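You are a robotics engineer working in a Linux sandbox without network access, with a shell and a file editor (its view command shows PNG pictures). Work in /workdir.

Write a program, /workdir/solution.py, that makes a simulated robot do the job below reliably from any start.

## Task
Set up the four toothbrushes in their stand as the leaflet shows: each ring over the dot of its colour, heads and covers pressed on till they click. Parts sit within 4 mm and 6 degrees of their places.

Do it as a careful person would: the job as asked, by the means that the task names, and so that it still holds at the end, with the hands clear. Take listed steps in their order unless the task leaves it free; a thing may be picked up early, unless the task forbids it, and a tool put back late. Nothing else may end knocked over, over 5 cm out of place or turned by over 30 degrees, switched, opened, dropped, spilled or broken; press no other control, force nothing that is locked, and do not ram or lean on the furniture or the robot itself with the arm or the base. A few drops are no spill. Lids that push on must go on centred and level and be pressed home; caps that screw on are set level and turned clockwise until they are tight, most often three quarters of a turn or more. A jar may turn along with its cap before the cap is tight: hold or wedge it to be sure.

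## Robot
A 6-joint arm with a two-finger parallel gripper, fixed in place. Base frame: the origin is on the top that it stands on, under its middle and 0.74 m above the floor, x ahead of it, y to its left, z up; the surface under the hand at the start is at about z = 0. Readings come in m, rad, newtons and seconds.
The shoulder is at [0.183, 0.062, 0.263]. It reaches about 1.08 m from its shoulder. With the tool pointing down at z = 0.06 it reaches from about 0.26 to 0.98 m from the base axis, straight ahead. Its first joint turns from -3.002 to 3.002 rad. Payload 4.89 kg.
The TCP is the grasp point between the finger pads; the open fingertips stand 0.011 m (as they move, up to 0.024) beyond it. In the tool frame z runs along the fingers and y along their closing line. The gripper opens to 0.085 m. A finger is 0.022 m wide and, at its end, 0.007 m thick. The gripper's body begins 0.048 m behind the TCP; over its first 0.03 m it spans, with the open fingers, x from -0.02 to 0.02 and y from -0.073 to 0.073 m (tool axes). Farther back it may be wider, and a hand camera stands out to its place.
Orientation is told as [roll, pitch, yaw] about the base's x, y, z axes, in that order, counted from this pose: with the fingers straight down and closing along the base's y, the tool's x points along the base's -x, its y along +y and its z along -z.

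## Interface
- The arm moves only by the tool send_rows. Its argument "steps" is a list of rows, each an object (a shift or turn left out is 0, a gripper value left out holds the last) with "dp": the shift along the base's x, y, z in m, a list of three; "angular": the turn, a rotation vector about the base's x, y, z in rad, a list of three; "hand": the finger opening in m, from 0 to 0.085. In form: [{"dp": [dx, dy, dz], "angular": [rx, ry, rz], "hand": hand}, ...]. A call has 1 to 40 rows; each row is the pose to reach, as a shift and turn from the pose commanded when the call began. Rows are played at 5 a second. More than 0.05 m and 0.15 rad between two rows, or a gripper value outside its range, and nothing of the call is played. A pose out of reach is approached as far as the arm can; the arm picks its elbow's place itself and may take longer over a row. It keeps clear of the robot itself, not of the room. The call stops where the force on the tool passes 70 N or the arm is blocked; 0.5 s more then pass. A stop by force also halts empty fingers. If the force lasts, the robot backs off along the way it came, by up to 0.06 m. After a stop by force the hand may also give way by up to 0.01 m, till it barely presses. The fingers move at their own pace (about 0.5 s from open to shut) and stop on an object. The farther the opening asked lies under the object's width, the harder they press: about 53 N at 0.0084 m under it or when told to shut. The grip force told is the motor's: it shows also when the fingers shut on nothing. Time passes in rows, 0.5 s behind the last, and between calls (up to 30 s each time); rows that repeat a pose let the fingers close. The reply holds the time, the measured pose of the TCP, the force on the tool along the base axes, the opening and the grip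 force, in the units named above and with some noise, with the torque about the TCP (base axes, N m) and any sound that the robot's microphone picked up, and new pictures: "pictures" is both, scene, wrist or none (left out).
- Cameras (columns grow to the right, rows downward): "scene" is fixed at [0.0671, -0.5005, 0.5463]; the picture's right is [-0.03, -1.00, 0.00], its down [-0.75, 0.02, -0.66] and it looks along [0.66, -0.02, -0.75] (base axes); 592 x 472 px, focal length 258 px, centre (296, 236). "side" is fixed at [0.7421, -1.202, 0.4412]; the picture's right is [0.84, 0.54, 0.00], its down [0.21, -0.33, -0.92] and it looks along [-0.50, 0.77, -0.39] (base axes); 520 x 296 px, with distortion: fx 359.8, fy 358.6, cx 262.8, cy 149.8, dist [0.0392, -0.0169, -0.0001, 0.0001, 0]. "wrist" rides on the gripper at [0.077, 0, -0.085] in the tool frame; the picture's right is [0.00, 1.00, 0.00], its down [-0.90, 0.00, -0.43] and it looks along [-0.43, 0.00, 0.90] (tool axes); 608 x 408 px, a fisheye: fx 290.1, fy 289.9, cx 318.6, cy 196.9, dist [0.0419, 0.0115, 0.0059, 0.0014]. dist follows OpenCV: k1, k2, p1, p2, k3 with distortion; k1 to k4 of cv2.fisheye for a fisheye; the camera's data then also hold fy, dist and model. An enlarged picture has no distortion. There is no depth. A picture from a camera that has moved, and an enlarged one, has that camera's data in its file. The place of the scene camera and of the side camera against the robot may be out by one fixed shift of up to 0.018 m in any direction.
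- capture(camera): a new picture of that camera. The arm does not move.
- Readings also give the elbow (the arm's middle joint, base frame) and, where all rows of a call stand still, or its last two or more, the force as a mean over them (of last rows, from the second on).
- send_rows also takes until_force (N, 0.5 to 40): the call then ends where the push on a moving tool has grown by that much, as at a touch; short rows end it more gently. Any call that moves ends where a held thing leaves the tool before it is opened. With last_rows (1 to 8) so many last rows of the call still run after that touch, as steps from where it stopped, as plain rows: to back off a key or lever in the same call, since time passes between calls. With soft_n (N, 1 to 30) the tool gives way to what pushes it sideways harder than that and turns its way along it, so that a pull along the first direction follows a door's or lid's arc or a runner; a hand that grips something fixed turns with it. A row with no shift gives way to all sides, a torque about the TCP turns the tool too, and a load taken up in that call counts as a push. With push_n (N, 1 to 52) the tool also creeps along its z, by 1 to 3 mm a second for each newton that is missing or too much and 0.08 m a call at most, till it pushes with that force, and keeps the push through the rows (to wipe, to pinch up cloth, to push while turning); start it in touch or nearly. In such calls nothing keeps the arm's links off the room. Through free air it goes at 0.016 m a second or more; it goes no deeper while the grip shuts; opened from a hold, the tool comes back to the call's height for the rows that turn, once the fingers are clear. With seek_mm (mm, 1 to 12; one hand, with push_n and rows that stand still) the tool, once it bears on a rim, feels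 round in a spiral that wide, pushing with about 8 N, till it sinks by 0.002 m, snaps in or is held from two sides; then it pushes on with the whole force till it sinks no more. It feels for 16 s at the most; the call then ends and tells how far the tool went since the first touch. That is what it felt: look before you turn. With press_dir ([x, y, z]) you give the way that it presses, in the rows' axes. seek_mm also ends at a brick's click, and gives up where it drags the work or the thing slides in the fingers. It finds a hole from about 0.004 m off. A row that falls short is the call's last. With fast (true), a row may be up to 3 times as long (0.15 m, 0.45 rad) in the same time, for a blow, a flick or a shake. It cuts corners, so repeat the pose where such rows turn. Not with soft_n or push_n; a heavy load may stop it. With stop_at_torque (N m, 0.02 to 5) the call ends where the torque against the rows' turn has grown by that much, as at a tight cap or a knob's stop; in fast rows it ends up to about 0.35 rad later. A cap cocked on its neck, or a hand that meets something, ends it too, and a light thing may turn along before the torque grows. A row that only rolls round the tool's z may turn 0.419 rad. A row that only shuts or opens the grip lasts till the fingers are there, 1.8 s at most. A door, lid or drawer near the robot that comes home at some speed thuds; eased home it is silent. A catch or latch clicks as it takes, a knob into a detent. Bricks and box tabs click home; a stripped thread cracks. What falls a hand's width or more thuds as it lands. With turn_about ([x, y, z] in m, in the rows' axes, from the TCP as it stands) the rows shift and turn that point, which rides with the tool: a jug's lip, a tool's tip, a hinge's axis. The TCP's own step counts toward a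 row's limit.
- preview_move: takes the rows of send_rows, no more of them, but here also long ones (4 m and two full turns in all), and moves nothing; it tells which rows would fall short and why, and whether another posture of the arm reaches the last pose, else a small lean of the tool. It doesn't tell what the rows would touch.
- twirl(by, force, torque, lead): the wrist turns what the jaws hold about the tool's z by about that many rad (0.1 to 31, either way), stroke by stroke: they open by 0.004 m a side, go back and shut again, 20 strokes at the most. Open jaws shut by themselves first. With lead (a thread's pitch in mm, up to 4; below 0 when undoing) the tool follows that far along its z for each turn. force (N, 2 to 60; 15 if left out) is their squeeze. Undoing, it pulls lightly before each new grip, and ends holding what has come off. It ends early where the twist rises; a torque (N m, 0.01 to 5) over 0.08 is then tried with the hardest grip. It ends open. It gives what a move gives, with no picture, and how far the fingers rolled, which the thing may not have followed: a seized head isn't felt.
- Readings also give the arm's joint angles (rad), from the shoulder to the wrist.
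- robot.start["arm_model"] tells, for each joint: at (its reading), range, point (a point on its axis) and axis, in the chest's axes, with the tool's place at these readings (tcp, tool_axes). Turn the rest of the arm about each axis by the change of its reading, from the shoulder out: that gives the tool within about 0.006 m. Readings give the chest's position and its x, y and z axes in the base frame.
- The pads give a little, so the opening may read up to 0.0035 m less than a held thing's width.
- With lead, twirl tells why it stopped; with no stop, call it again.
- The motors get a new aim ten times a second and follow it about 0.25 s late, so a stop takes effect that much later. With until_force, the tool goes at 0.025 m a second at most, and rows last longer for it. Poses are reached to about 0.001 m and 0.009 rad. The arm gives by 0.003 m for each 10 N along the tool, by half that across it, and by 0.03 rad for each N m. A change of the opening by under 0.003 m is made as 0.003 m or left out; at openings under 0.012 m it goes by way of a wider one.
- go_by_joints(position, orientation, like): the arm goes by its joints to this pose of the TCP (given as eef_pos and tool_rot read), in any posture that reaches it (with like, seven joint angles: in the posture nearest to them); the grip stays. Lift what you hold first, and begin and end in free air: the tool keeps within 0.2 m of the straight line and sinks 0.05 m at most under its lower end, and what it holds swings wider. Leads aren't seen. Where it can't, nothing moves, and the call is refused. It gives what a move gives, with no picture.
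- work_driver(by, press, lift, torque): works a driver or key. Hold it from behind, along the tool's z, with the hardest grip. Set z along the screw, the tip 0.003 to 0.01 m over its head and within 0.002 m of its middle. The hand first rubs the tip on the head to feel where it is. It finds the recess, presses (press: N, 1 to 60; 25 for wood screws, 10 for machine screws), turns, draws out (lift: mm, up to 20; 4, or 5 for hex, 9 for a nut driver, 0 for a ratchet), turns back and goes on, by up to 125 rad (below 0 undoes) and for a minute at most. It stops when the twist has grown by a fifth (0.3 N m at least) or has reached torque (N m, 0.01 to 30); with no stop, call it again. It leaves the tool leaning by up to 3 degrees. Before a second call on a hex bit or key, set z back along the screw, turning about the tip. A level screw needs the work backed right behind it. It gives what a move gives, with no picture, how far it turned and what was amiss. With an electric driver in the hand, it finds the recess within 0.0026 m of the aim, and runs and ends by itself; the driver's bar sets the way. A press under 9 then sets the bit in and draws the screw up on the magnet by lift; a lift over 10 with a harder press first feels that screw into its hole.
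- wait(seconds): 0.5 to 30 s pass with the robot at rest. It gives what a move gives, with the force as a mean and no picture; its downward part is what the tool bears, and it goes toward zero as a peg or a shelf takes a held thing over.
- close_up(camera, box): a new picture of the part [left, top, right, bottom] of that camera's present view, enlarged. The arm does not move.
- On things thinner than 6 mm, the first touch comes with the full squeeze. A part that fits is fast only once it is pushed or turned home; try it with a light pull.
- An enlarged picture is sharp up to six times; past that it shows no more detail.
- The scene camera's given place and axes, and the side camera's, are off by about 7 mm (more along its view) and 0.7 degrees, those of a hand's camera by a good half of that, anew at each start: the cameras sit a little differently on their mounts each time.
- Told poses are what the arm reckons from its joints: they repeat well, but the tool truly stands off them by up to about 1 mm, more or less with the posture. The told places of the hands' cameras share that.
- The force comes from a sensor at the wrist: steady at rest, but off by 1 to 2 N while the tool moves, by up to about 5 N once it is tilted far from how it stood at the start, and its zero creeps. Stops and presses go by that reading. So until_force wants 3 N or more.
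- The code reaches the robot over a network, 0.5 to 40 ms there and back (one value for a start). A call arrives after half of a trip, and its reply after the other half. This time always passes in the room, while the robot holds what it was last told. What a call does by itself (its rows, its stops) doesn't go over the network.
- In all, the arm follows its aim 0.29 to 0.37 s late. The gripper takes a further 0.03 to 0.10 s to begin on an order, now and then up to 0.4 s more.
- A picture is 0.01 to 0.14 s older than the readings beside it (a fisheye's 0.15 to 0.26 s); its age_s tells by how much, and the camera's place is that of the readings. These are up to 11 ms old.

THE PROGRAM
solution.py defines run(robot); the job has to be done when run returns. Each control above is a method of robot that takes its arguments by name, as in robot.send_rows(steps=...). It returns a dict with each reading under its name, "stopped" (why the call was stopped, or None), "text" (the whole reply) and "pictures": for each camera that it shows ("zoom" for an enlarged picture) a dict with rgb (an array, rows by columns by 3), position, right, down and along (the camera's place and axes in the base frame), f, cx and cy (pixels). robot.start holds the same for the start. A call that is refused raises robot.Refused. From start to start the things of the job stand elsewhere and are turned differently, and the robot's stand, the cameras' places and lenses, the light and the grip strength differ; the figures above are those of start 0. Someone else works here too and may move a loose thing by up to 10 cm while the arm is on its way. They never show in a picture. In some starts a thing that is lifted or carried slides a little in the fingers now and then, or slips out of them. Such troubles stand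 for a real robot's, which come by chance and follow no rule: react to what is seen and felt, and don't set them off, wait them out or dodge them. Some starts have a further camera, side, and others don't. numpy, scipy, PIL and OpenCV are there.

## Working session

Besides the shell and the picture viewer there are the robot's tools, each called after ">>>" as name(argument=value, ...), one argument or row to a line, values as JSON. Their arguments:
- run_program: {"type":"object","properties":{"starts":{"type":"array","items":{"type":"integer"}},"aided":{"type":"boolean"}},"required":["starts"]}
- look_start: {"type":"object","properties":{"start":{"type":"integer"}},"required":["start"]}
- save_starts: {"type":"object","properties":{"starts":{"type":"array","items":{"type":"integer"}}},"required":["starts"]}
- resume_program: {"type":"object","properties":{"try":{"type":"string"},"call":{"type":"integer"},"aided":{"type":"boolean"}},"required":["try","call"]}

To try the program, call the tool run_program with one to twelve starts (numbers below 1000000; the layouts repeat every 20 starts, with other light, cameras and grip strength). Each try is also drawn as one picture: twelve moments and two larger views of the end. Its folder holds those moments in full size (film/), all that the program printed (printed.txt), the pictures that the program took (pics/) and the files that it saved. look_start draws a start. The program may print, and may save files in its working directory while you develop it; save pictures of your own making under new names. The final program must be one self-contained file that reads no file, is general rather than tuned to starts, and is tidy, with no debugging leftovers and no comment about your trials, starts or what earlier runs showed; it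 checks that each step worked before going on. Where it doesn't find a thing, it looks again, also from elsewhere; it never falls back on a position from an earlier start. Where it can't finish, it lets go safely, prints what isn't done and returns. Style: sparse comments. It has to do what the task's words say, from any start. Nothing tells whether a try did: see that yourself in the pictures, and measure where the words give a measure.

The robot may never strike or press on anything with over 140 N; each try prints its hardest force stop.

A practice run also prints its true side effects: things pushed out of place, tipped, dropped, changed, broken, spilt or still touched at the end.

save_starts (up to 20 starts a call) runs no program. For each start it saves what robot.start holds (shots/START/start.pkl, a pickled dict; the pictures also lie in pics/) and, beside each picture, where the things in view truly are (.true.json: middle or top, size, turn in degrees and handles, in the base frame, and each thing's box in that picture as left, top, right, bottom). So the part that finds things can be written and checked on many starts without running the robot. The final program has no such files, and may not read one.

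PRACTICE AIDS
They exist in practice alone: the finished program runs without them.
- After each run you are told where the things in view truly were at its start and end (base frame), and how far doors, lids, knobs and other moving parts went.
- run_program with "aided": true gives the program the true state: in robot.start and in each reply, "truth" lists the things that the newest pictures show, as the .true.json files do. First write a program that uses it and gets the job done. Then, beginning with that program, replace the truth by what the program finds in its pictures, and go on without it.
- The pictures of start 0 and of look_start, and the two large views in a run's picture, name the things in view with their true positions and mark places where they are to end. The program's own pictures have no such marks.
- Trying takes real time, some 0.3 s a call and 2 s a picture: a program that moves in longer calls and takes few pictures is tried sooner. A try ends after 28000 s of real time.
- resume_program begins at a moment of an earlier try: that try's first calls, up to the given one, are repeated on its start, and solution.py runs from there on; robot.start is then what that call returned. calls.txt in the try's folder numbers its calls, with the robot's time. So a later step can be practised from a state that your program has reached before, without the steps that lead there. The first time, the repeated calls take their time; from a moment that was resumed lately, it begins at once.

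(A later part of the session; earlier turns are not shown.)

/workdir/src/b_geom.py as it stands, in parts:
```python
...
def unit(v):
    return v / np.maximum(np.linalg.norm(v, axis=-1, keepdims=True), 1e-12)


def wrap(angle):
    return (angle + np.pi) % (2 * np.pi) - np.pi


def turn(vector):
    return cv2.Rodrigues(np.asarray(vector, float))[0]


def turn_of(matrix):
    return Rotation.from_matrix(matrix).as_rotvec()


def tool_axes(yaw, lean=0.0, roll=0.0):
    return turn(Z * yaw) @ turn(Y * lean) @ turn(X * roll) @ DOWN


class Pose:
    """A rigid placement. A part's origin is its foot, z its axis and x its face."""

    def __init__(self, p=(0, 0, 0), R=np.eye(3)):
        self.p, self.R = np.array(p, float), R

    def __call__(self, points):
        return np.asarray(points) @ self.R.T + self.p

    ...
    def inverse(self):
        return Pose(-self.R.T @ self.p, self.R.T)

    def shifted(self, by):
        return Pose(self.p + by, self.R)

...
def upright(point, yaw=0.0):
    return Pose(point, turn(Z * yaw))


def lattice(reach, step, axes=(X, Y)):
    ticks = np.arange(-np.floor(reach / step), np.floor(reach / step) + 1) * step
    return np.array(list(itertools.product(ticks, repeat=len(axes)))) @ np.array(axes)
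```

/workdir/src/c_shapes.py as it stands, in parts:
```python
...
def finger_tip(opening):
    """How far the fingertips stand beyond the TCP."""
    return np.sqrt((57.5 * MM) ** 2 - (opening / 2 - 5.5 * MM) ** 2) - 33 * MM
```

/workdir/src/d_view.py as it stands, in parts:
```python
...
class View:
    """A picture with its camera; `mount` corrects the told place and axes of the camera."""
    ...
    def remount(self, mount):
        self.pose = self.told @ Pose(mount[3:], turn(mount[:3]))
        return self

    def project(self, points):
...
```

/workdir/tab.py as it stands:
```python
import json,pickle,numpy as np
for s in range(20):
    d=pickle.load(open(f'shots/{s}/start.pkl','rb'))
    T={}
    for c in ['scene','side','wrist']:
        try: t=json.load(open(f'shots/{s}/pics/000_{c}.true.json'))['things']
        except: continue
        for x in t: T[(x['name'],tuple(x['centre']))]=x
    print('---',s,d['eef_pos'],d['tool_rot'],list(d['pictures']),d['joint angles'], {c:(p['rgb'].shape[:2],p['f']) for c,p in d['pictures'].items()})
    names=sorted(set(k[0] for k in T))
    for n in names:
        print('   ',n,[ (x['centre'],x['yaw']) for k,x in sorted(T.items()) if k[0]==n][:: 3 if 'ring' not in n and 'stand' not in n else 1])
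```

```bash
cd /workdir && python3 -c "
import pickle,numpy as np
np.set_printoptions(precision=4,suppress=True,linewidth=200)
for r in ('005','006'):
  L=pickle.load(open(f'runs/{r}_start0/log.pkl','rb'))
  for l in L[:6]:
    p=l['pic']; print(l['box'],p['rgb'].shape,p['f'],p['cx'],p['cy'],l['R'].T@p['along'],l['R'].T@p['right'],l['R'].T@(p['position']-l['p']))
"
```

```text
None (408, 608, 3) 290.1 318.6 196.9 [-0.4288 -0.0007  0.9034] [0.0001 1.     0.0008] [ 0.0768  0.0003 -0.0841]
None (408, 608, 3) 290.1 318.6 196.9 [-0.4288  0.0004  0.9034] [ 0.0001  1.     -0.0004] [ 0.0768  0.0002 -0.084 ]
[238, 150, 398, 350] (608, 608, 3) 804.8 305.8 134.0 [-0.4288  0.0004  0.9034] [ 0.0001  1.     -0.0004] [ 0.0768  0.0002 -0.084 ]
[238, 150, 398, 350] (608, 608, 3) 804.8 305.8 134.0 [-0.4286  0.0004  0.9035] [ 0.0001  1.     -0.0003] [ 0.0768 -0.0001 -0.084 ]
[238, 100, 398, 350] (608, 608, 3) 645.0 305.4 228.0 [-0.4321  0.0027  0.9018] [ 0.0013  1.     -0.0023] [ 0.0769 -0.0001 -0.0841]
[286, 175, 354, 243] (608, 608, 3) 2268.1 292.7 207.5 [-0.4311  0.0025  0.9022] [ 0.0012  1.     -0.0021] [ 0.0769 -0.0003 -0.0841]
[238, 150, 398, 350] (608, 608, 3) 804.8 305.8 134.0 [-0.4285  0.0006  0.9035] [ 0.0007  1.     -0.0004] [ 0.0769  0.0002 -0.0841]
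[268, 190, 368, 290] (608, 608, 3) 1696.8 307.6 40.7 [-0.4287  0.0004  0.9035] [ 0.0007  1.     -0.0002] [ 0.0769  0.0001 -0.084 ]
[268, 190, 368, 290] (608, 608, 3) 1696.8 307.6 40.7 [-0.4286  0.0004  0.9035] [ 0.0006  1.     -0.0002] [ 0.0766  0.0002 -0.0843]
[268, 190, 368, 290] (608, 608, 3) 1696.8 307.6 40.7 [-0.4315  0.0025  0.9022] [ 0.0013  0.9999 -0.002 ] [ 0.0767 -0.0001 -0.0839]
[268, 190, 368, 290] (608, 608, 3) 1696.8 307.6 40.7 [-0.4316  0.0023  0.9021] [ 0.0011  1.     -0.002 ] [ 0.077  -0.0001 -0.0841]
[284, 137, 352, 205] (608, 608, 3) 2268.1 308.4 510.0 [-0.4304  0.0022  0.9026] [ 0.0014  1.     -0.0017] [ 0.0768 -0.     -0.0842]
```

```bash
cd /workdir && cat > src/e_room.py <<'EOF'


# ---------------------------------------------------------------- room for the hand

class Block:
    """An upright prism with a rounded rectangle for its plan; with `wall`, only its rim."""

    def __init__(self, place, half, corner, top, wall=0.0):
        self.place, self.half, self.corner, self.top, self.wall = place, np.array(half), corner, top, wall

    def beside(self, points):
        q = np.abs(((points - self.place.p) @ self.place.R)[..., :2]) - self.half + self.corner
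        way = np.linalg.norm(np.maximum(q, 0), axis=-1) + np.minimum(q.max(-1), 0) - self.corner
        return np.abs(way + self.wall / 2) - self.wall / 2 if self.wall else way


def post(point, radius, top):
    return Block(upright(point), (radius, radius), radius, top)


def clearance(points, blocks):
    """The least distance from the points to the blocks; the last two axes are points and xyz."""
    least = np.full(points.shape[:-2], np.inf)
    for block in blocks:
        least = np.minimum(least, np.maximum(block.beside(points), points[..., 2] - block.top).min(-1))
    return least


def rise_needed(points, blocks, margin):
    """How far the points must rise to pass over the blocks."""
    rise = np.full(points.shape[:-2], -np.inf)
    for block in blocks:
        under = np.where(block.beside(points) < margin, block.top - points[..., 2], -np.inf)
        rise = np.maximum(rise, under.max(-1))
    return rise


def hand_points(opening):
    """Points on the fingers, the gripper's body, the camera and the wrist, in the tool frame."""
    w, tip = opening / 2 / MM, finger_tip(opening) / MM
    points = [(x, side * y, tip - back)
              for back, inner, outer, half in ((0, w, w + 7, 11), (6, w, w + 7, 11), (13, w, w + 8, 11),
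                                               (22, w, w + 13, 11), (36, w, w + 24, 13), (50, w, w + 32, 16),
                                               (68, 18, (w + 95) / 2, 19), (86, 0, 65, 20))
              for side in (1, -1) for y in np.linspace(inner, outer, 2 + back // 18)
              for x in np.linspace(-half, half, 7 if back < 10 else 3)]
    points += [(42 * np.cos(a), 42 * np.sin(a), z) for a in np.arange(12) * np.pi / 6 for z in (-80, -130, -180)]
    points += [(x, y, z) for x, z in ((45, -90), (62, -72), (80, -66), (98, -76), (100, -100)) for y in (-22, 0, 22)]
    return np.array(points) * MM


def body_points(shape, pose):
    """Points on a part's hull."""
    a = np.arange(8) * np.pi / 4
    return pose([(shape.radius * np.cos(t), shape.radius * np.sin(t), z)
                 for t in a for z in np.linspace(0, 0.7 * shape.length, 4)])
EOF
cat > src/f_arm.py <<'EOF'


# ---------------------------------------------------------------- the arm

class Trouble(Exception):
    """A step did not work."""


class Dropped(Trouble):
    """The held part left the fingers."""


class Arm:
    JOINT_STEP = 0.1 * DEG

    def __init__(self, robot):
        self.robot = robot
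        start, model = robot.start, robot.start['arm_model']
        self.moving = [i for i, axis in enumerate(model['axis']) if np.any(axis)]
        chest = Pose(start['chest position'], np.array(start['chest axes']).T)
        self.rest = np.array(model['at'])[self.moving]
        self.limits = np.array(model['range'])[self.moving].T
        self.pivots = chest(np.array(model['point'])[self.moving])
        self.axes = unit(np.array(model['axis'])[self.moving]) @ chest.R.T
        self.rest_tool = chest @ Pose(model['tcp'], np.array(model['tool_axes']).T)
        self.mount, self.opening = np.zeros(6), start['gripper_width']
        self.read(start)
        self.aim = self.tool
        self.eye = View(start['pictures']['wrist'])
        self.eye_in_tool = self.tool.inverse() @ self.eye.told

    def read(self, reply):
        self.tool = Pose(reply['eef_pos'], Rotation.from_euler('xyz', reply['tool_rot']).as_matrix() @ DOWN)
        self.joints = np.array(reply['joint angles'])[self.moving]
        self.force = np.array(reply['contact_force'])
        self.width = reply['gripper_width']
        return reply

    def chain(self, joints):
        """The tool's pose, its Jacobian and the joints' places at these joint angles."""
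        R, p, pivots, axes = np.eye(3), np.zeros(3), [], []
        for pivot, axis, angle in zip(self.pivots, self.axes, joints - self.rest):
            pivots.append(R @ pivot + p)
            axes.append(R @ axis)
            R = R @ turn(axis * angle)
            p = pivots[-1] - R @ pivot
        tool, pivots, axes = Pose(p, R) @ self.rest_tool, np.array(pivots), np.array(axes)
        return tool, np.hstack([np.cross(axes, tool.p - pivots), axes]).T, pivots

    def solve(self, goal):
        """The joint angles for a pose, or None where the arm cannot comfortably take it."""
        bearing = np.arctan2(*(goal.p - self.pivots[0])[1::-1])
        joints = np.array([bearing - 0.2, 0.3, 1.5, 1.8, np.pi / 2, 0.0])
        joints[5] = joints[0] - tool_angles(goal.R)[0]
        low, high = self.limits[0] + 0.06, self.limits[1] - 0.06
        low[2] += 0.22
        for _ in range(25):
            tool, jacobian, _ = self.chain(joints)
            error = np.r_[goal.p - tool.p, turn_of(goal.R @ tool.R.T)]
            if np.abs(error).max() < 5e-4:
                joints[5] = wrap(joints[5])
                return joints if low[5] < joints[5] < high[5] else None
            step = np.linalg.solve(jacobian.T @ jacobian + 1e-5 * np.eye(6), jacobian.T @ error)
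            joints = joints + step / max(1.0, 2 * np.abs(step).max())
            joints[:5] = np.clip(joints[:5], low[:5], high[:5])
        return None

    def send(self, poses, **options):
        """Plays the poses as rows. Returns the reply."""
        while True:
            turns = [turn_of(pose.R @ self.aim.R.T) for pose in poses[:40]]
            count = next((i for i, t in enumerate(turns) if np.linalg.norm(t) > 2.8), len(turns))
            rows = [{'dp': (pose.p - self.aim.p).tolist(), 'angular': t.tolist(), 'hand': self.opening}
                    for pose, t in zip(poses[:count], turns)]
            reply = self.read(self.robot.send_rows(steps=rows, **options))
            self.aim, poses = poses[count - 1], poses[count:]
            if reply['stopped']:
                self.aim = self.tool
                if 'left the tool' in reply['stopped']:
                    raise Dropped('it slipped out of the fingers')
            if reply['stopped'] or not poses:
                return reply

    def follow(self, corners, step=0.04, hold=2, **options):
        """Goes through the poses by straight lines; tells whether it got to the last."""
        poses, last = [], self.aim
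        for corner in corners:
            twist = turn_of(corner.R @ last.R.T)
            count = int(max(np.linalg.norm(corner.p - last.p) / step, np.linalg.norm(twist) / 0.14)) + 1
            poses += [Pose(last.p + (corner.p - last.p) * t, turn(twist * t) @ last.R)
                      for t in np.arange(1, count + 1) / count]
            last = corner
        reply = self.send(poses + [last] * hold, **options)
        self.aim = self.tool
        return not reply['stopped'] and np.linalg.norm(self.tool.p - last.p) < 4 * MM

    def nudge(self, goal, lever):
        """A short, exact move in whole joint steps; `lever` is the point that matters, in the tool frame."""
        jacobian = self.chain(self.joints)[1] * self.JOINT_STEP
        at_lever = jacobian.copy()
        at_lever[:3] += np.cross(jacobian[3:].T, self.tool.R @ lever).T
        error = np.r_[goal(lever) - self.tool(lever), turn_of(goal.R @ self.tool.R.T)]
        steps = np.round(np.linalg.solve(at_lever, error)) + lattice(1, 1, np.eye(6))
        misses = (steps @ at_lever.T - error) * (1, 1, 0.25, 0.03, 0.03, 0.01)
        twist = jacobian @ steps[(misses ** 2).sum(1).argmin()]
        return self.send([Pose(self.aim.p + twist[:3], turn(twist[3:]) @ self.aim.R)] * 3)

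    def settle(self, goal, lever):
        for _ in range(3):
            miss = goal(lever) - self.tool(lever)
            if np.linalg.norm(miss * (1, 1, 0.25)) < 0.25 * MM:
                return
            self.nudge(goal, lever)

    def grip(self, opening):
        self.opening = opening
        self.send([self.aim] * 3)

    def picture(self, points=None):
        """A wrist picture, enlarged round the points if any are given."""
        if points is None:
            picture = self.robot.capture(camera='wrist')['pictures']['wrist']
        else:
            self.eye.told = self.tool @ self.eye_in_tool
            pixels = self.eye.remount(self.mount).project(points)
            half = np.clip(np.ptp(pixels, axis=0).max() / 2 + 6, 34, 200)
            middle = np.clip((pixels.min(0) + pixels.max(0)) / 2, half, self.eye.size - half)
            box = [int(v) for v in (*(middle - half), *(middle + half))]
            picture = self.robot.close_up(camera='wrist', box=box)['pictures']['zoom']
        return View(picture, self.mount, self.tool, self.width)
EOF
python3 - <<'EOF'
import re
s=open('/workdir/src/b_geom.py').read()
s=s.replace('''class Pose:''','''def tool_angles(axes):
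    return Rotation.from_matrix(axes @ DOWN).as_euler('ZYX')


class Pose:''')
open('/workdir/src/b_geom.py','w').write(s)
EOF
cat > build.py <<'EOF'
import glob,sys
src=''.join(open(f).read() for f in sorted(glob.glob('/workdir/src/[a-h]_*.py')))
for extra in sys.argv[1:]: src+='\n\n'+open(extra).read()
open('/workdir/solution.py','w').write(src)
EOF
cat > x1.py <<'EOF'
def run(robot):
    np.set_printoptions(precision=2,suppress=True,linewidth=200)
    a=Arm(robot)
    def err(g): return np.r_[(a.tool.p-g.p)*1000,turn_of(a.tool.R@g.R.T)*1000]
    g=Pose([0.36,-0.5,0.28],tool_axes(-1.0,0.2))
    print(a.solve(g)); print(a.follow([g],hold=0),a.joints,err(g))
    for i in range(3): a.send([a.aim]); print(err(g))
    v=a.picture(); print((a.tool.inverse()@v.told).p*1000,(a.tool.inverse()@v.told).R[:,2]*1000)
    rng=np.random.default_rng(0); lever=np.array([0,0,0.034])
    for k in range(8):
        g=Pose([0.36,-0.5,0.25]+rng.uniform(-0.05,0.05,3),tool_axes(rng.uniform(-2.5,0),0))
        ok=a.follow([g],hold=1+k%2); e0=err(g); a.send([a.aim]); e1=err(g)
        print(ok,'go',e0,'rest',e1-e0)
        out=[]
        for i in range(2):
            a.nudge(g,lever); out.append((a.tool(lever)-g(lever))*1000)
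        g=g.shifted([0,0,-0.0045]); a.nudge(g,lever); out.append((a.tool(lever)-g(lever))*1000)
        print('   ',*out,err(g)[3:])
    for p,lean in (((0.19,-0.17,0.08),0),((0.19,-0.12,0.08),0),((0.247,-0.07,0.08),0),((0.3,-0.93,0.11),0),((0.3,-0.93,0.11),0.45)):
      for yaw in (0,np.pi,-np.pi/2+0.2):
        g=Pose(p,tool_axes(yaw,-lean)); mid=Pose([*p[:2],0.25],g.R)
        r=robot.preview_move(steps=[dict(dp=(q.p-a.aim.p).tolist(),angular=turn_of(q.R@a.aim.R.T).tolist()) for q in (mid,g)])
        print(p,lean,round(yaw,1),a.solve(g),r['text'][:330])
    print(r.keys())
EOF
python3 build.py x1.py
```

```text
(no output)
```

>>> run_program(
  starts=[0],
)

```text
start 0: the program crashed; ended at 0 s after 1 calls; force stops 0; side effects: none; picture: runs/009_start0/film.png
truly, at the start (base frame, m): toothbrush stand middle [0.351, -0.481, 0.018], turned -157.0 degrees; toothbrush handle middle [0.247, -0.88, 0.078], turned 90.0 degrees; blue marker ring middle [0.409, -0.815, 0.004], turned 111.0 degrees; toothbrush handle middle [0.247, -0.82, 0.078], turned 90.0 degrees; pink marker ring middle [0.323, -0.88, 0.008], turned 90.0 degrees; toothbrush handle middle [0.247, -0.76, 0.078], turned 90.0 degrees; green marker ring middle [0.323, -0.7, 0.008], turned 90.0 degrees; toothbrush handle middle [0.247, -0.7, 0.078], turned 90.0 degrees; orange marker ring middle [0.348, -0.815, 0.008], turned -17.0 degrees; sonic brush head middle [0.324, -0.3, 0.037], turned 90.0 degrees; travel cover middle [0.247, -0.3, 0.047], turned 90.0 degrees; sonic brush head middle [0.324, -0.24, 0.037], turned 90.0 degrees; travel cover middle [0.247, -0.24, 0.047], turned 90.0 degrees; sonic brush head middle [0.324, -0.18, 0.037], turned 90.0 degrees;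 travel cover middle [0.247, -0.18, 0.047], turned 90.0 degrees; sonic brush head middle [0.324, -0.12, 0.037], turned 90.0 degrees
truly, at the end (base frame, m): toothbrush stand middle [0.351, -0.481, 0.018], turned -157.0 degrees; toothbrush handle middle [0.247, -0.88, 0.078], turned 90.0 degrees; blue marker ring middle [0.409, -0.815, 0.004], turned 111.0 degrees; toothbrush handle middle [0.247, -0.82, 0.078], turned 90.0 degrees; pink marker ring middle [0.323, -0.88, 0.008], turned 90.0 degrees; toothbrush handle middle [0.247, -0.76, 0.078], turned 90.0 degrees; green marker ring middle [0.323, -0.7, 0.008], turned 90.0 degrees; toothbrush handle middle [0.247, -0.7, 0.078], turned 90.0 degrees; orange marker ring middle [0.348, -0.815, 0.008], turned -17.0 degrees; sonic brush head middle [0.324, -0.3, 0.037], turned 90.0 degrees; travel cover middle [0.247, -0.3, 0.047], turned 90.0 degrees; sonic brush head middle [0.324, -0.24, 0.037], turned 90.0 degrees; travel cover middle [0.247, -0.24, 0.047], turned 90.0 degrees; sonic brush head middle [0.324, -0.18, 0.037], turned 90.0 degrees; travel cover middle [0.247, -0.18, 0.047], turned 90.0 degrees; sonic brush head middle [0.324, -0.12, 0.037], turned 90.0 degrees
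[-1.24  0.35  1.54  1.7   1.62 -0.24]
Traceback (most recent call last):
  File "solution.py", line 553, in run
    print(a.solve(g)); print(a.follow([g],hold=0),a.joints,err(g))
                             ~~~~~~~~^^^^^^^^^^^^
  File "solution.py", line 508, in follow
    reply = self.send(poses + [last] * hold, **options)
  File "solution.py", line 490, in send
    reply = self.read(self.robot.send_rows(steps=rows, **options))
                      ~~~~~~~~~~~~~~~~~~~~^^^^^^^^^^^^^^^^^^^^^^^
Refused: 0.0853 is not a number from 0 to 0.085
```

```bash
cd /workdir && sed -i "s/np.zeros(6), start\['gripper_width'\]/np.zeros(6), min(start['gripper_width'], 0.085)/" src/f_arm.py && python3 build.py x1.py
```

```text
(no output)
```

>>> run_program(
  starts=[0],
  aided=true,
)

```text
start 0: the program ran to its end; ended at 61 s after 60 calls; force stops 0; side effects: none; picture: runs/010_start0/film.png
truly, at the start (base frame, m): toothbrush stand middle [0.351, -0.481, 0.018], turned -157.0 degrees; toothbrush handle middle [0.247, -0.88, 0.078], turned 90.0 degrees; blue marker ring middle [0.409, -0.815, 0.004], turned 111.0 degrees; toothbrush handle middle [0.247, -0.82, 0.078], turned 90.0 degrees; pink marker ring middle [0.323, -0.88, 0.008], turned 90.0 degrees; toothbrush handle middle [0.247, -0.76, 0.078], turned 90.0 degrees; green marker ring middle [0.323, -0.7, 0.008], turned 90.0 degrees; toothbrush handle middle [0.247, -0.7, 0.078], turned 90.0 degrees; orange marker ring middle [0.348, -0.815, 0.008], turned -17.0 degrees; sonic brush head middle [0.324, -0.3, 0.037], turned 90.0 degrees; travel cover middle [0.247, -0.3, 0.047], turned 90.0 degrees; sonic brush head middle [0.324, -0.24, 0.037], turned 90.0 degrees; travel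 cover middle [0.247, -0.24, 0.047], turned 90.0 degrees; sonic brush head middle [0.324, -0.18, 0.037], turned 90.0 degrees; travel cover middle [0.247, -0.18, 0.047], turned 90.0 degrees; sonic brush head middle [0.324, -0.12, 0.037], turned 90.0 degrees
truly, at the end (base frame, m): toothbrush stand middle [0.351, -0.481, 0.018], turned -157.0 degrees; toothbrush handle middle [0.247, -0.88, 0.078], turned 90.0 degrees; blue marker ring middle [0.409, -0.815, 0.004], turned 111.0 degrees; toothbrush handle middle [0.247, -0.82, 0.078], turned 90.0 degrees; pink marker ring middle [0.323, -0.88, 0.008], turned 90.0 degrees; toothbrush handle middle [0.247, -0.76, 0.078], turned 90.0 degrees; green marker ring middle [0.323, -0.7, 0.008], turned 90.0 degrees; toothbrush handle middle [0.247, -0.7, 0.078], turned 90.0 degrees; orange marker ring middle [0.348, -0.815, 0.008], turned -17.0 degrees; sonic brush head middle [0.324, -0.3, 0.037], turned 90.0 degrees; travel cover middle [0.247, -0.3, 0.047], turned 90.0 degrees; sonic brush head middle [0.324, -0.24, 0.037], turned 90.0 degrees; travel cover middle [0.247, -0.24, 0.047], turned 90.0 degrees; sonic brush head middle [0.324, -0.18, 0.037], turned 90.0 degrees; travel cover middle [0.247, -0.18, 0.047], turned 90.0 degrees; sonic brush head middle [0.324, -0.12, 0.037], turned 90.0 degrees
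es with the tool turned by [-0.192, 0.192, 0.0] rad about the base axes)
(0.19, -0.12, 0.08) 0 3.1 None would fall short: row 1, 2 (row 1: the arm would meet the robot's body; short by 0.033 m and 0.122 rad; no clear posture reaches the last pose from here; it does with the tool turned by [0.262, 0.0, 0.0] rad about the base axes)
(0.19, -0.12, 0.08) 0 -1.4 None would fall short: row 1, 2 (row 1: the arm would meet the robot's body; short by 0.01 m and 0.0 rad; no clear posture reaches the last pose from here)
(0.247, -0.07, 0.08) 0 0 None would fall short: row 1, 2 (row 1: the arm would meet the robot's body; short by 0.005 m and 0.017 rad; another posture of the arm reaches the last pose)
(0.247, -0.07, 0.08) 0 3.1 None would fall short: row 1, 2 (row 1: the arm would meet the robot's body; short by 0.009 m and 0.035 rad; another posture of the arm reaches the last pose)
(0.247, -0.07, 0.08) 0 -1.4 None would fall short: row 2 (row 2: the arm would meet the robot's body; short by 0.157 m and 0.0 rad; another posture of the arm reaches the last pose)
(0.3, -0.93, 0.11) 0 0 None would fall short: row 1, 2 (row 1: joint 3 at its end (1 is at the shoulder); short by 0.073 m and 0.244 rad; no clear posture reaches the last pose from here; it does with the tool turned by [-0.524, 0.0, 0.0] rad about the base axes)
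(0.3, -0.93, 0.11) 0 3.1 None would fall short: row 1, 2 (row 1: joint 3 at its end (1 is at the shoulder); short by 0.073 m and 0.244 rad; no clear posture reaches the last pose from here; it does with the tool turned by [-0.367, -0.367, 0.0] rad about the base axes)
(0.3, -0.93, 0.11) 0 -1.4 None would fall short: row 1, 2 (row 1: joint 3 at its end (1 is at the shoulder); short by 0.073 m and 0.035 rad; no clear posture reaches the last pose from here; it does with the tool turned by [-0.506, -0.105, 0.0] rad about the base axes)
(0.3, -0.93, 0.11) 0.45 0 None would fall short: row 1, 2 (row 1: joint 3 at its end (1 is at the shoulder); short by 0.035 m and 0.122 rad; no clear posture reaches the last pose from here; it does with the tool turned by [-0.471, 0.0, -0.227] rad about the base axes)
(0.3, -0.93, 0.11) 0.45 3.1 None would fall short: row 1, 2 (row 1: joint 3 at its end (1 is at the shoulder); short by 0.086 m and 0.314 rad; no clear posture reaches the last pose from here)
(0.3, -0.93, 0.11) 0.45 -1.4 [-1.47  1.17  0.78  2.4   1.53 -0.09] every row is in reach
dict_keys(['stopped', 'text', 'every row is in reach', 'truth', 'pictures'])
```

```bash
cd /workdir && cut -c1-260 runs/010_start0/printed.txt | head -28; python3 tab.py | grep -E "cover|head" | cut -c1-110 | awk 'NR%2==0'
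```

```text
[-1.24  0.35  1.54  1.7   1.62 -0.24]
True [-1.24  0.35  1.54  1.7   1.62 -0.24] [ 0.1  -0.2   0.1   3.58 -0.03 -0.4 ]
[ 0.1  -0.3  -0.1   1.9  -1.11  1.6 ]
[ 0.1  -0.3  -0.1   1.9  -1.11  1.6 ]
[ 0.1  -0.3  -0.1   1.9  -1.11  1.6 ]
[ 76.8   -0.08 -84.06] [-431.61    0.23  902.06]
True go [-0.2   0.12  0.4  -0.34  3.59 -0.32] rest [ 0.   0.   0.1 -0.  -0.   2. ]
    [0.48 0.21 0.4 ] [-0.34  0.23 -0.7 ] [-0.3  -0.63 -0.2 ] [ 7.24 -5.71  1.69]
True go [-0.03 -0.08  0.34 -2.5  -3.12  1.26] rest [ 0.   0.  -0.1  0.   0.   0. ]
    [-0.11 -0.14  0.14] [ 0.17  0.05 -0.86] [0.08 0.54 0.64] [-2.5  -3.12  1.26]
True go [ 0.24  0.19 -0.49  3.41 -1.18 -0.84] rest [ 0.    0.   -0.1  -1.21  1.59 -0.  ]
    [ 0.22  0.27 -0.59] [-0.87 -1.12  0.32] [ 0.25  0.19 -0.09] [ 2.8  -0.39 -0.84]
True go [-0.04 -0.56 -0.07  0.82 -2.71 -0.14] rest [ 0.    0.1  -0.1  -0.94 -1.76 -0.  ]
    [0.31 0.44 0.13] [-0.12  0.36  0.93] [-0.32 -0.64  0.33] [ 0.59  5.35 -0.14]
True go [-0.12  0.25  0.03 -3.62  4.57  3.27] rest [-0.1 -0.1  0.   0.   0.   0. ]
    [-0.2   0.03  0.03] [ 0.56  0.22 -0.07] [-0.37  0.6   0.33] [4.44 4.61 3.29]
True go [ 0.47  0.47  0.04  1.27 -1.55 -2.97] rest [-0.2 -0.1  0.   0.   0.   0. ]
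    [ 0.12 -0.59  0.14] [0.22 0.42 0.14] [-0.68 -0.49  0.44] [ 1.27 -1.55 -2.97]
True go [-0.24 -0.57 -0.02  5.18  3.76  0.9 ] rest [-0.2 -0.1  0.   0.   0.   0. ]
    [-0.55 -0.7  -0.02] [ 0.62  0.49 -0.12] [-0.53  0.71  0.18] [5.14 2.76 0.9 ]
True go [-0.15  0.45 -0.14 -5.08  1.79 -1.31] rest [0. 0. 0. 0. 0. 0.]
    [-0.09  0.15  0.06] [-0.09  0.15  0.06] [-0.51 -0.62 -0.94] [-5.09  1.76  7.69]
(0.19, -0.17, 0.08) 0 0 None would fall short: row 2 (row 2: the arm would meet the robot's body; short by 0.08 m and 0.0 rad; another posture of the arm reaches the last pose)
(0.19, -0.17, 0.08) 0 3.1 None would fall short: row 2 (row 2: the arm would meet the robot's body; short by 0.08 m and 0.0 rad; another posture of the arm reaches the last pose)
(0.19, -0.17, 0.08) 0 -1.4 None would fall short: row 2 (row 2: the arm would meet the robot's body; short by 0.13 m and 0.0 rad; no clear posture reaches the last pose from here)
(0.19, -0.12, 0.08) 0 0 None would fall short: row 1, 2 (row 1: the arm would meet the robot's body; short by 0.033 m and 0.122 rad; no clear posture reaches the last pose from here; it does with the tool turned by [-0.192, 0.192, 0.0] rad about the base axes)
(0.19, -0.12, 0.08) 0 3.1 None would fall short: row 1, 2 (row 1: the arm would meet the robot's body; short by 0.033 m and 0.122 rad; no clear posture reaches the last pose from here; it does with the tool turned by [0.262, 0.0, 0.0] rad about the base axes)
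(0.19, -0.12, 0.08) 0 -1.4 None would fall short: row 1, 2 (row 1: the arm would meet the robot's body; short by 0.01 m and 0.0 rad; no clear posture reaches the last pose from here)
    travel cover [([0.247, -0.3, 0.047], 90.0)]
    travel cover [([0.191, -0.343, 0.047], 84.0)]
    travel cover [([0.297, -0.3, 0.047], 90.0)]
    travel cover [([0.297, -0.3, 0.047], 90.0)]
    travel cover [([0.297, -0.35, 0.047], 90.0)]
    travel cover [([0.297, -0.35, 0.047], 90.0)]
    travel cover [([0.297, -0.35, 0.047], 90.0)]
    travel cover [([0.297, -0.35, 0.047], 90.0)]
    travel cover [([0.297, -0.3, 0.047], 90.0)]
    travel cover [([0.297, -0.3, 0.047], 90.0)]
    travel cover [([0.297, -0.3, 0.047], 90.0)]
    travel cover [([0.297, -0.3, 0.047], 90.0)]
    travel cover [([0.249, -0.194, 0.047], 94.0)]
    travel cover [([0.248, -0.242, 0.047], 95.0)]
    travel cover [([0.297, -0.35, 0.047], 90.0)]
    travel cover [([0.242, -0.298, 0.047], 85.0)]
    travel cover [([0.297, -0.3, 0.047], 90.0)]
    travel cover [([0.297, -0.3, 0.047], 90.0)]
    travel cover [([0.297, -0.25, 0.047], 90.0)]
    travel cover [([0.293, -0.294, 0.047], 85.0)]
```

```bash
cd /workdir && cat > x1.py <<'EOF'
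def run(robot):
    np.set_printoptions(precision=1,suppress=True,linewidth=200)
    a=Arm(robot)
    g=Pose([0.36,-0.5,0.25],tool_axes(-1.0,0.0)); a.follow([g])
    J=a.chain(a.joints)[1]*a.JOINT_STEP
    t0=a.tool; j0=a.joints
    def show(tag):
        d=np.r_[a.tool.p-t0.p,turn_of(a.tool.R@t0.R.T)]; c=np.r_[a.aim.p-t0.p,turn_of(a.aim.R@t0.R.T)]
        print(tag,'cmd',np.linalg.solve(J,c),'joints',(a.joints-j0)/a.JOINT_STEP,'err',(d-c)*1000)
    def step(tw): a.send([Pose(a.aim.p+tw[:3],turn(tw[3:])@a.aim.R)]*3)
    for j in (0,2,4):
        for k in (1,1,1,-1,-1,-1,3,-3): step(J[:,j]*k); show(j)
    for k in [1]*10+[-1]*10: step(np.array([0.0002*k,0,0,0,0,0])); show('x')
    for k in range(4): step(np.zeros(6)); show('0')
EOF
python3 build.py x1.py
```

```text
(no output)
```

>>> run_program(
  starts=[0],
  aided=true,
)

```text
start 0: the program ran to its end; ended at 61 s after 49 calls; force stops 0; side effects: none; picture: runs/011_start0/film.png
truly, at the start (base frame, m): toothbrush stand middle [0.351, -0.481, 0.018], turned -157.0 degrees; toothbrush handle middle [0.247, -0.88, 0.078], turned 90.0 degrees; blue marker ring middle [0.409, -0.815, 0.004], turned 111.0 degrees; toothbrush handle middle [0.247, -0.82, 0.078], turned 90.0 degrees; pink marker ring middle [0.323, -0.88, 0.008], turned 90.0 degrees; toothbrush handle middle [0.247, -0.76, 0.078], turned 90.0 degrees; green marker ring middle [0.323, -0.7, 0.008], turned 90.0 degrees; toothbrush handle middle [0.247, -0.7, 0.078], turned 90.0 degrees; orange marker ring middle [0.348, -0.815, 0.008], turned -17.0 degrees; sonic brush head middle [0.324, -0.3, 0.037], turned 90.0 degrees; travel cover middle [0.247, -0.3, 0.047], turned 90.0 degrees; sonic brush head middle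 [0.324, -0.24, 0.037], turned 90.0 degrees; travel cover middle [0.247, -0.24, 0.047], turned 90.0 degrees; sonic brush head middle [0.324, -0.18, 0.037], turned 90.0 degrees; travel cover middle [0.247, -0.18, 0.047], turned 90.0 degrees; sonic brush head middle [0.324, -0.12, 0.037], turned 90.0 degrees
truly, at the end (base frame, m): toothbrush stand middle [0.351, -0.481, 0.018], turned -157.0 degrees; toothbrush handle middle [0.247, -0.88, 0.078], turned 90.0 degrees; blue marker ring middle [0.409, -0.815, 0.004], turned 111.0 degrees; toothbrush handle middle [0.247, -0.82, 0.078], turned 90.0 degrees; pink marker ring middle [0.323, -0.88, 0.008], turned 90.0 degrees; toothbrush handle middle [0.247, -0.76, 0.078], turned 90.0 degrees; green marker ring middle [0.323, -0.7, 0.008], turned 90.0 degrees; toothbrush handle middle [0.247, -0.7, 0.078], turned 90.0 degrees; orange marker ring middle [0.348, -0.815, 0.008], turned -17.0 degrees; sonic brush head middle [0.324, -0.3, 0.037], turned 90.0 degrees; travel cover middle [0.247, -0.3, 0.047], turned 90.0 degrees; sonic brush head middle [0.324, -0.24, 0.037], turned 90.0 degrees; travel cover middle [0.247, -0.24, 0.047], turned 90.0 degrees; sonic brush head middle [0.324, -0.18, 0.037], turned 90.0 degrees; travel cover middle [0.247, -0.18, 0.047], turned 90.0 degrees; sonic brush head middle [0.324, -0.12, 0.037], turned 90.0 degrees
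   0. ] err [-0.1 -0.1  0.6 -0.8 -0.5 -0. ]
x cmd [ 0.6  0.4 -0.5 -0.1 -0.   0.6] joints [ 1.1  0.6 -1.1 -1.1  0.   1.1] err [ 0.6 -0.2  0.5 -0.8 -0.5 -0. ]
x cmd [ 0.8  0.5 -0.7 -0.2 -0.   0.8] joints [ 1.1  0.6 -1.1 -1.1  0.   1.1] err [ 0.4 -0.2  0.6 -0.8 -0.5 -0. ]
x cmd [ 1.   0.6 -0.9 -0.2 -0.   1. ] joints [ 1.1  0.6 -1.1 -1.1  0.   1.1] err [ 0.2 -0.2  0.6 -0.8 -0.5 -0. ]
x cmd [ 1.2  0.8 -1.  -0.3 -0.   1.2] joints [ 1.1  0.6 -1.1 -1.1  0.   1.1] err [ 0.  -0.2  0.6 -0.8 -0.5 -0. ]
x cmd [ 1.3  0.9 -1.2 -0.3 -0.   1.3] joints [ 1.1  0.6 -1.1 -1.1  0.   1.1] err [-0.2 -0.2  0.6 -0.8 -0.5 -0. ]
x cmd [ 1.5  1.  -1.4 -0.4 -0.   1.5] joints [ 2.3  1.7 -1.7 -1.1  0.   2.3] err [ 0.6 -0.1  0.4 -0.8 -0.5 -0. ]
x cmd [ 1.7  1.2 -1.6 -0.4 -0.   1.7] joints [ 2.3  1.7 -1.7 -1.1  0.   2.3] err [ 0.4 -0.1  0.4 -0.8 -0.5 -0. ]
x cmd [ 1.9  1.3 -1.7 -0.4 -0.   1.9] joints [ 2.3  1.7 -1.7 -1.1  0.   2.3] err [ 0.2 -0.1  0.4 -0.8 -0.5 -0. ]
x cmd [ 1.7  1.2 -1.6 -0.4 -0.   1.7] joints [ 2.3  1.7 -1.7 -1.1  0.   2.3] err [ 0.4 -0.1  0.4 -0.8 -0.5 -0. ]
x cmd [ 1.5  1.  -1.4 -0.4 -0.   1.5] joints [ 2.3  1.7 -1.7 -1.1  0.   2.3] err [ 0.6 -0.1  0.4 -0.8 -0.5 -0. ]
x cmd [ 1.3  0.9 -1.2 -0.3 -0.   1.3] joints [ 2.3  1.7 -1.7 -1.1  0.   2.3] err [ 0.8 -0.1  0.4 -0.8 -0.5 -0. ]
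x cmd [ 1.2  0.8 -1.  -0.3 -0.   1.2] joints [ 1.1  0.6 -1.1 -1.1  0.   1.1] err [ 0.2 -0.1  0.4 -0.8 -0.5 -0. ]
x cmd [ 1.   0.6 -0.9 -0.2 -0.   1. ] joints [ 1.1  0.6 -1.1 -1.1  0.   1.1] err [ 0.4 -0.1  0.4 -0.8 -0.5 -0. ]
x cmd [ 0.8  0.5 -0.7 -0.2 -0.   0.8] joints [ 1.1  0.6 -1.1 -1.1  0.   1.1] err [ 0.6 -0.1  0.4 -0.8 -0.5 -0. ]
x cmd [ 0.6  0.4 -0.5 -0.1 -0.   0.6] joints [ 1.1  0.6 -1.1 -1.1  0.   1.1] err [ 0.8 -0.1  0.4 -0.8 -0.5 -0. ]
x cmd [ 0.4  0.3 -0.3 -0.1 -0.   0.4] joints [ 1.1  0.6 -1.1 -1.1  0.   1.1] err [ 1.  -0.1  0.4 -0.8 -0.5 -0. ]
x cmd [ 0.2  0.1 -0.2 -0.  -0.   0.2] joints [ 1.1  0.   0.  -1.1  0.   0. ] err [ 0.  -0.1  0.5 -0.8 -0.5 -0. ]
x cmd [-0. -0.  0.  0. -0. -0.] joints [ 1.1  0.   0.  -1.1  0.   0. ] err [ 0.2 -0.1  0.4 -0.8 -0.5 -0. ]
0 cmd [-0. -0.  0.  0. -0. -0.] joints [ 1.1  0.   0.  -1.1  0.   0. ] err [ 0.2 -0.1  0.4 -0.8 -0.5 -0. ]
0 cmd [-0. -0.  0.  0. -0. -0.] joints [ 1.1  0.   0.  -1.1  0.   0. ] err [ 0.2 -0.1  0.4 -0.8 -0.5 -0. ]
0 cmd [-0. -0.  0.  0. -0. -0.] joints [ 1.1  0.   0.  -1.1  0.   0. ] err [ 0.2 -0.1  0.4 -0.8 -0.5 -0. ]
0 cmd [-0. -0.  0.  0. -0. -0.] joints [ 1.1  0.   0.  -1.1  0.   0. ] err [ 0.2 -0.1  0.4 -0.8 -0.5 -0. ]
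```

```bash
cd /workdir && cat runs/011_start0/printed.txt
```

```text
0 cmd [ 1.  0. -0. -0.  0.  0.] joints [1.1 0.6 0.  0.  0.  1.1] err [ 0.  -0.4 -0.1 -1.1  1.7 -1.7]
0 cmd [ 2.  0. -0. -0.  0.  0.] joints [3.4 0.  0.  0.  0.  2.3] err [ 0.2 -0.1  0.  -1.1  1.7 -3.5]
0 cmd [ 3.  0. -0. -0.  0.  0.] joints [ 4.   0.6 -1.1  0.   0.  -1.7] err [ 0.4 -0.6  0.  -1.1  1.7  2.8]
0 cmd [ 2.  0. -0. -0. -0. -0.] joints [ 3.4  0.6  0.   0.   0.  -1.7] err [ 0.5  0.1  0.  -1.1  1.7  4.5]
0 cmd [ 1.  0. -0. -0.  0. -0.] joints [1.1 0.6 0.  0.  0.  1.1] err [ 0.1 -0.2 -0.3 -1.1  1.7 -1.7]
0 cmd [-0. -0.  0.  0. -0. -0.] joints [0.  0.  1.1 0.  0.  0. ] err [ 0.1  0.2 -0.1  0.   0.  -0. ]
0 cmd [ 3.  0. -0. -0. -0.  0.] joints [ 4.   0.6 -1.1  0.   0.  -0.6] err [ 0.5 -0.4 -0.1 -1.1  1.7  2.8]
0 cmd [-0. -0.  0.  0. -0. -0.] joints [0.  0.6 0.  0.  0.  0. ] err [ 0.1  0.1 -0.2 -0.8 -0.5 -0. ]
2 cmd [ 0.  0.  1.  0. -0. -0.] joints [ 1.1 -1.1  2.3  1.1  0.   1.1] err [ 0.3  0.2  0.6 -2.5 -1.1 -0. ]
2 cmd [ 0.  0.  2.  0. -0. -0.] joints [1.1 0.  2.9 1.7 0.  1.1] err [ 0.6 -0.3  0.4 -4.2 -1.6 -0. ]
2 cmd [ 0.  0.  3.  0. -0.  0.] joints [1.1 0.  5.2 4.  0.  1.1] err [ 0.9  0.  -0.  -6.9 -0.4  0. ]
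2 cmd [ 0.  0.  2.  0. -0.  0.] joints [1.1 0.  2.9 1.7 0.  1.1] err [ 0.4 -0.3  0.2 -4.2 -1.6 -0. ]
2 cmd [ 0.  0.  1.  0. -0.  0.] joints [1.1 0.  2.3 1.1 0.  1.1] err [ 0.3  0.3  0.4 -2.5 -1.1 -0. ]
2 cmd [-0. -0.  0.  0. -0.  0.] joints [ 0.   0.   0.  -1.1  0.   0. ] err [ 0.2  0.1  0.6 -0.8 -0.5 -0. ]
2 cmd [-0. -0.  3.  0. -0.  0.] joints [ 0.  -1.1  6.3  4.   0.   0. ] err [ 0.1 -0.2 -0.  -5.8 -2.1 -0. ]
2 cmd [-0. -0.  0.  0. -0.  0.] joints [1.1 0.6 0.  0.  0.  0. ] err [ 0.3 -0.3 -0.2 -0.8 -0.5 -0. ]
4 cmd [ 0. -0.  0.  0.  1.  0.] joints [1.1 0.6 0.  0.  0.  0. ] err [ 0.7 -0.2 -0.2 -0.3 -2.2 -0. ]
4 cmd [ 0. -0.  0.  0.  2.  0.] joints [ 0.   0.   1.1  0.   0.  -0.6] err [ 0.3  0.1 -0.3  0.2 -3.9 -0. ]
4 cmd [ 0. -0.  0.  0.  3.  0.] joints [ 0.   0.   1.1  0.   0.  -0.6] err [ 0.7  0.2 -0.3  0.7 -5.5 -0. ]
4 cmd [ 0. -0.  0.  0.  2.  0.] joints [ 0.   0.   1.1  0.   0.  -0.6] err [ 0.3  0.1 -0.3  0.2 -3.9 -0. ]
4 cmd [ 0. -0.  0.  0.  1.  0.] joints [ 1.1  0.  -1.1 -1.1  0.   0. ] err [ 0.5 -0.1  0.5 -0.3 -2.2 -0. ]
4 cmd [-0. -0.  0.  0. -0. -0.] joints [ 1.1  0.  -1.1 -1.1  0.   0. ] err [ 0.1 -0.2  0.6 -0.8 -0.5 -0. ]
4 cmd [ 0.  0. -0. -0.  3. -0.] joints [ 0.  -1.1  0.  -1.1  0.  -0.6] err [ 0.6  0.3  0.7  0.7 -5.5 -0. ]
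4 cmd [-0. -0.  0.  0. -0. -0.] joints [ 1.1  0.  -1.1 -1.1  0.   0. ] err [ 0.3 -0.1  0.6 -0.8 -0.5 -0. ]
x cmd [ 0.2  0.1 -0.2 -0.  -0.   0.2] joints [ 1.1  0.  -1.1 -1.1  0.   0. ] err [ 0.1 -0.1  0.6 -0.8 -0.5 -0. ]
x cmd [ 0.4  0.3 -0.3 -0.1 -0.   0.4] joints [ 1.1  0.  -1.1 -1.1  0.   0. ] err [-0.1 -0.1  0.6 -0.8 -0.5 -0. ]
x cmd [ 0.6  0.4 -0.5 -0.1 -0.   0.6] joints [ 1.1  0.6 -1.1 -1.1  0.   1.1] err [ 0.6 -0.2  0.5 -0.8 -0.5 -0. ]
x cmd [ 0.8  0.5 -0.7 -0.2 -0.   0.8] joints [ 1.1  0.6 -1.1 -1.1  0.   1.1] err [ 0.4 -0.2  0.6 -0.8 -0.5 -0. ]
x cmd [ 1.   0.6 -0.9 -0.2 -0.   1. ] joints [ 1.1  0.6 -1.1 -1.1  0.   1.1] err [ 0.2 -0.2  0.6 -0.8 -0.5 -0. ]
x cmd [ 1.2  0.8 -1.  -0.3 -0.   1.2] joints [ 1.1  0.6 -1.1 -1.1  0.   1.1] err [ 0.  -0.2  0.6 -0.8 -0.5 -0. ]
x cmd [ 1.3  0.9 -1.2 -0.3 -0.   1.3] joints [ 1.1  0.6 -1.1 -1.1  0.   1.1] err [-0.2 -0.2  0.6 -0.8 -0.5 -0. ]
x cmd [ 1.5  1.  -1.4 -0.4 -0.   1.5] joints [ 2.3  1.7 -1.7 -1.1  0.   2.3] err [ 0.6 -0.1  0.4 -0.8 -0.5 -0. ]
x cmd [ 1.7  1.2 -1.6 -0.4 -0.   1.7] joints [ 2.3  1.7 -1.7 -1.1  0.   2.3] err [ 0.4 -0.1  0.4 -0.8 -0.5 -0. ]
x cmd [ 1.9  1.3 -1.7 -0.4 -0.   1.9] joints [ 2.3  1.7 -1.7 -1.1  0.   2.3] err [ 0.2 -0.1  0.4 -0.8 -0.5 -0. ]
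x cmd [ 1.7  1.2 -1.6 -0.4 -0.   1.7] joints [ 2.3  1.7 -1.7 -1.1  0.   2.3] err [ 0.4 -0.1  0.4 -0.8 -0.5 -0. ]
x cmd [ 1.5  1.  -1.4 -0.4 -0.   1.5] joints [ 2.3  1.7 -1.7 -1.1  0.   2.3] err [ 0.6 -0.1  0.4 -0.8 -0.5 -0. ]
x cmd [ 1.3  0.9 -1.2 -0.3 -0.   1.3] joints [ 2.3  1.7 -1.7 -1.1  0.   2.3] err [ 0.8 -0.1  0.4 -0.8 -0.5 -0. ]
x cmd [ 1.2  0.8 -1.  -0.3 -0.   1.2] joints [ 1.1  0.6 -1.1 -1.1  0.   1.1] err [ 0.2 -0.1  0.4 -0.8 -0.5 -0. ]
x cmd [ 1.   0.6 -0.9 -0.2 -0.   1. ] joints [ 1.1  0.6 -1.1 -1.1  0.   1.1] err [ 0.4 -0.1  0.4 -0.8 -0.5 -0. ]
x cmd [ 0.8  0.5 -0.7 -0.2 -0.   0.8] joints [ 1.1  0.6 -1.1 -1.1  0.   1.1] err [ 0.6 -0.1  0.4 -0.8 -0.5 -0. ]
x cmd [ 0.6  0.4 -0.5 -0.1 -0.   0.6] joints [ 1.1  0.6 -1.1 -1.1  0.   1.1] err [ 0.8 -0.1  0.4 -0.8 -0.5 -0. ]
x cmd [ 0.4  0.3 -0.3 -0.1 -0.   0.4] joints [ 1.1  0.6 -1.1 -1.1  0.   1.1] err [ 1.  -0.1  0.4 -0.8 -0.5 -0. ]
x cmd [ 0.2  0.1 -0.2 -0.  -0.   0.2] joints [ 1.1  0.   0.  -1.1  0.   0. ] err [ 0.  -0.1  0.5 -0.8 -0.5 -0. ]
x cmd [-0. -0.  0.  0. -0. -0.] joints [ 1.1  0.   0.  -1.1  0.   0. ] err [ 0.2 -0.1  0.4 -0.8 -0.5 -0. ]
0 cmd [-0. -0.  0.  0. -0. -0.] joints [ 1.1  0.   0.  -1.1  0.   0. ] err [ 0.2 -0.1  0.4 -0.8 -0.5 -0. ]
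0 cmd [-0. -0.  0.  0. -0. -0.] joints [ 1.1  0.   0.  -1.1  0.   0. ] err [ 0.2 -0.1  0.4 -0.8 -0.5 -0. ]
0 cmd [-0. -0.  0.  0. -0. -0.] joints [ 1.1  0.   0.  -1.1  0.   0. ] err [ 0.2 -0.1  0.4 -0.8 -0.5 -0. ]
0 cmd [-0. -0.  0.  0. -0. -0.] joints [ 1.1  0.   0.  -1.1  0.   0. ] err [ 0.2 -0.1  0.4 -0.8 -0.5 -0. ]
```

```bash
cd /workdir && python3 -c "
import pickle,numpy as np
np.set_printoptions(precision=2,suppress=True,linewidth=200)
for s in (0,2,3,4):
  T=pickle.load(open(f'runs/008_start{s}/T.pkl','rb'))
  T=[t for g,t in T if np.linalg.norm(t['contact_force'])<1.5 and not t['stopped']]
  P=np.array([t['eef_pos'] for t in T])*1000; R=np.degrees([t['tool_rot'] for t in T])
  z=np.exp(2j*np.pi*P).mean(0); print(s,len(T),'pos',abs(z),np.angle(z)/2/np.pi,P[0])
  z=np.exp(2j*np.pi*R/0.5).mean(0); print('   rot',abs(z),np.angle(z)/2/np.pi*0.5)
print(np.c_[P,R][20:50])
"
```

```text
0 151 pos [0.16 0.05 0.06] [-0.19 -0.1  -0.18] [ 375.9 -326.9  327. ]
   rot [0.09 0.09 0.3 ] [-0.02  0.03  0.04]
2 149 pos [0.08 0.24 0.08] [0.11 0.11 0.04] [ 117.9 -526.8  353. ]
   rot [0.19 0.17 0.05] [-0.03 -0.04  0.25]
3 143 pos [0.15 0.23 0.05] [-0.05  0.14  0.44] [ 532.5 -155.9  258.6]
   rot [0.16 0.12 0.38] [0.05 0.02 0.02]
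4 267 pos [0.19 0.17 0.07] [ 0.03  0.27 -0.14] [ 171.2 -501.6  273.9]
   rot [0.21 0.16 0.15] [ 0.09  0.01 -0.1 ]
[[ 424.1  -555.4   131.5     0.57    0.11 -134.59]
 [ 422.1  -562.6   100.9     0.52    0.11 -135.1 ]
 [ 422.1  -562.6   100.9     0.57    0.11 -135.1 ]
 [ 421.9  -562.4   212.9     0.11    0.4  -135.56]
 [ 317.6  -867.9   210.8     0.4     0.   -172.8 ]
 [ 315.1  -872.8   199.9     0.52    0.   -173.61]
 [ 311.2  -884.    145.7     0.4     0.   -175.5 ]
 [ 310.1  -883.7   157.3     0.92    0.   -176.13]
 [ 384.9  -503.4   191.2     0.52    0.23 -134.3 ]
 [ 382.1  -513.4   132.3     0.52    0.11 -134.82]
 [ 380.2  -520.2   102.4     0.52    0.11 -135.73]
 [ 380.2  -520.2   102.4     0.52    0.11 -135.73]
 [ 380.4  -519.7   213.1     0.06    0.   -136.08]
 [ 308.2  -872.    210.6     0.52    0.11 -174.18]
 [ 306.8  -875.6   199.8     0.63    0.11 -174.69]
 [ 304.7  -885.1   154.6     0.63    0.11 -176.18]
 [ 303.6  -884.9   164.9     0.8     0.11 -176.7 ]
 [ 340.3  -460.3   196.2     0.69    0.29 -134.7 ]
 [ 339.   -470.    145.      0.52   -0.17 -135.28]
 [ 338.4  -476.8   113.8     0.      0.11 -135.79]
 [ 338.4  -476.8   113.7     0.      0.11 -135.79]
 [ 338.6  -476.8   214.9     0.11    0.   -136.31]
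 [ 387.7  -839.8   202.      0.29   -0.11 -179.68]
 [ 387.7  -842.8    63.6     0.29    0.   -179.68]
 [ 387.4  -844.3    28.6     0.29    0.   -179.68]
 [ 387.4  -844.3    28.8     0.29    0.   -179.56]
 [ 387.1  -848.     58.5     0.29    0.   -179.56]
 [ 386.4  -845.8   208.9     0.4     0.   -179.62]
 [ 456.3  -620.7   211.7     0.4     0.   -136.99]
 [ 456.   -620.7   179.5     0.29    0.11 -137.11]]
```

```bash
cd /workdir && cat > x1.py <<'EOF'
def run(robot):
    np.set_printoptions(precision=1,suppress=True,linewidth=250)
    a=Arm(robot)
    def step(tw): a.send([Pose(a.aim.p+tw[:3],turn(tw[3:])@a.aim.R)]*2)
    for g in (Pose([0.3603,-0.5006,0.2502],tool_axes(-1.0,0.0)),Pose([0.2803,-0.6206,0.2702],tool_axes(-2.2,0.3))):
        a.follow([g]); print('at',a.tool.p*1000,tool_angles(a.tool.R)/DEG)
        t0=a.tool
        for j in range(6):
            out=[]
            for k in [1]*9+[-9]:
                step(np.eye(6)[j]*k*(0.3*MM if j<3 else 0.15*DEG))
                out.append(np.r_[a.tool.p*1000,turn_of(a.tool.R@t0.R.T)/DEG])
            out=np.array(out); print(j,out[:,j],'others range',np.ptp(out,axis=0))
EOF
python3 build.py x1.py
```

```text
(no output)
```

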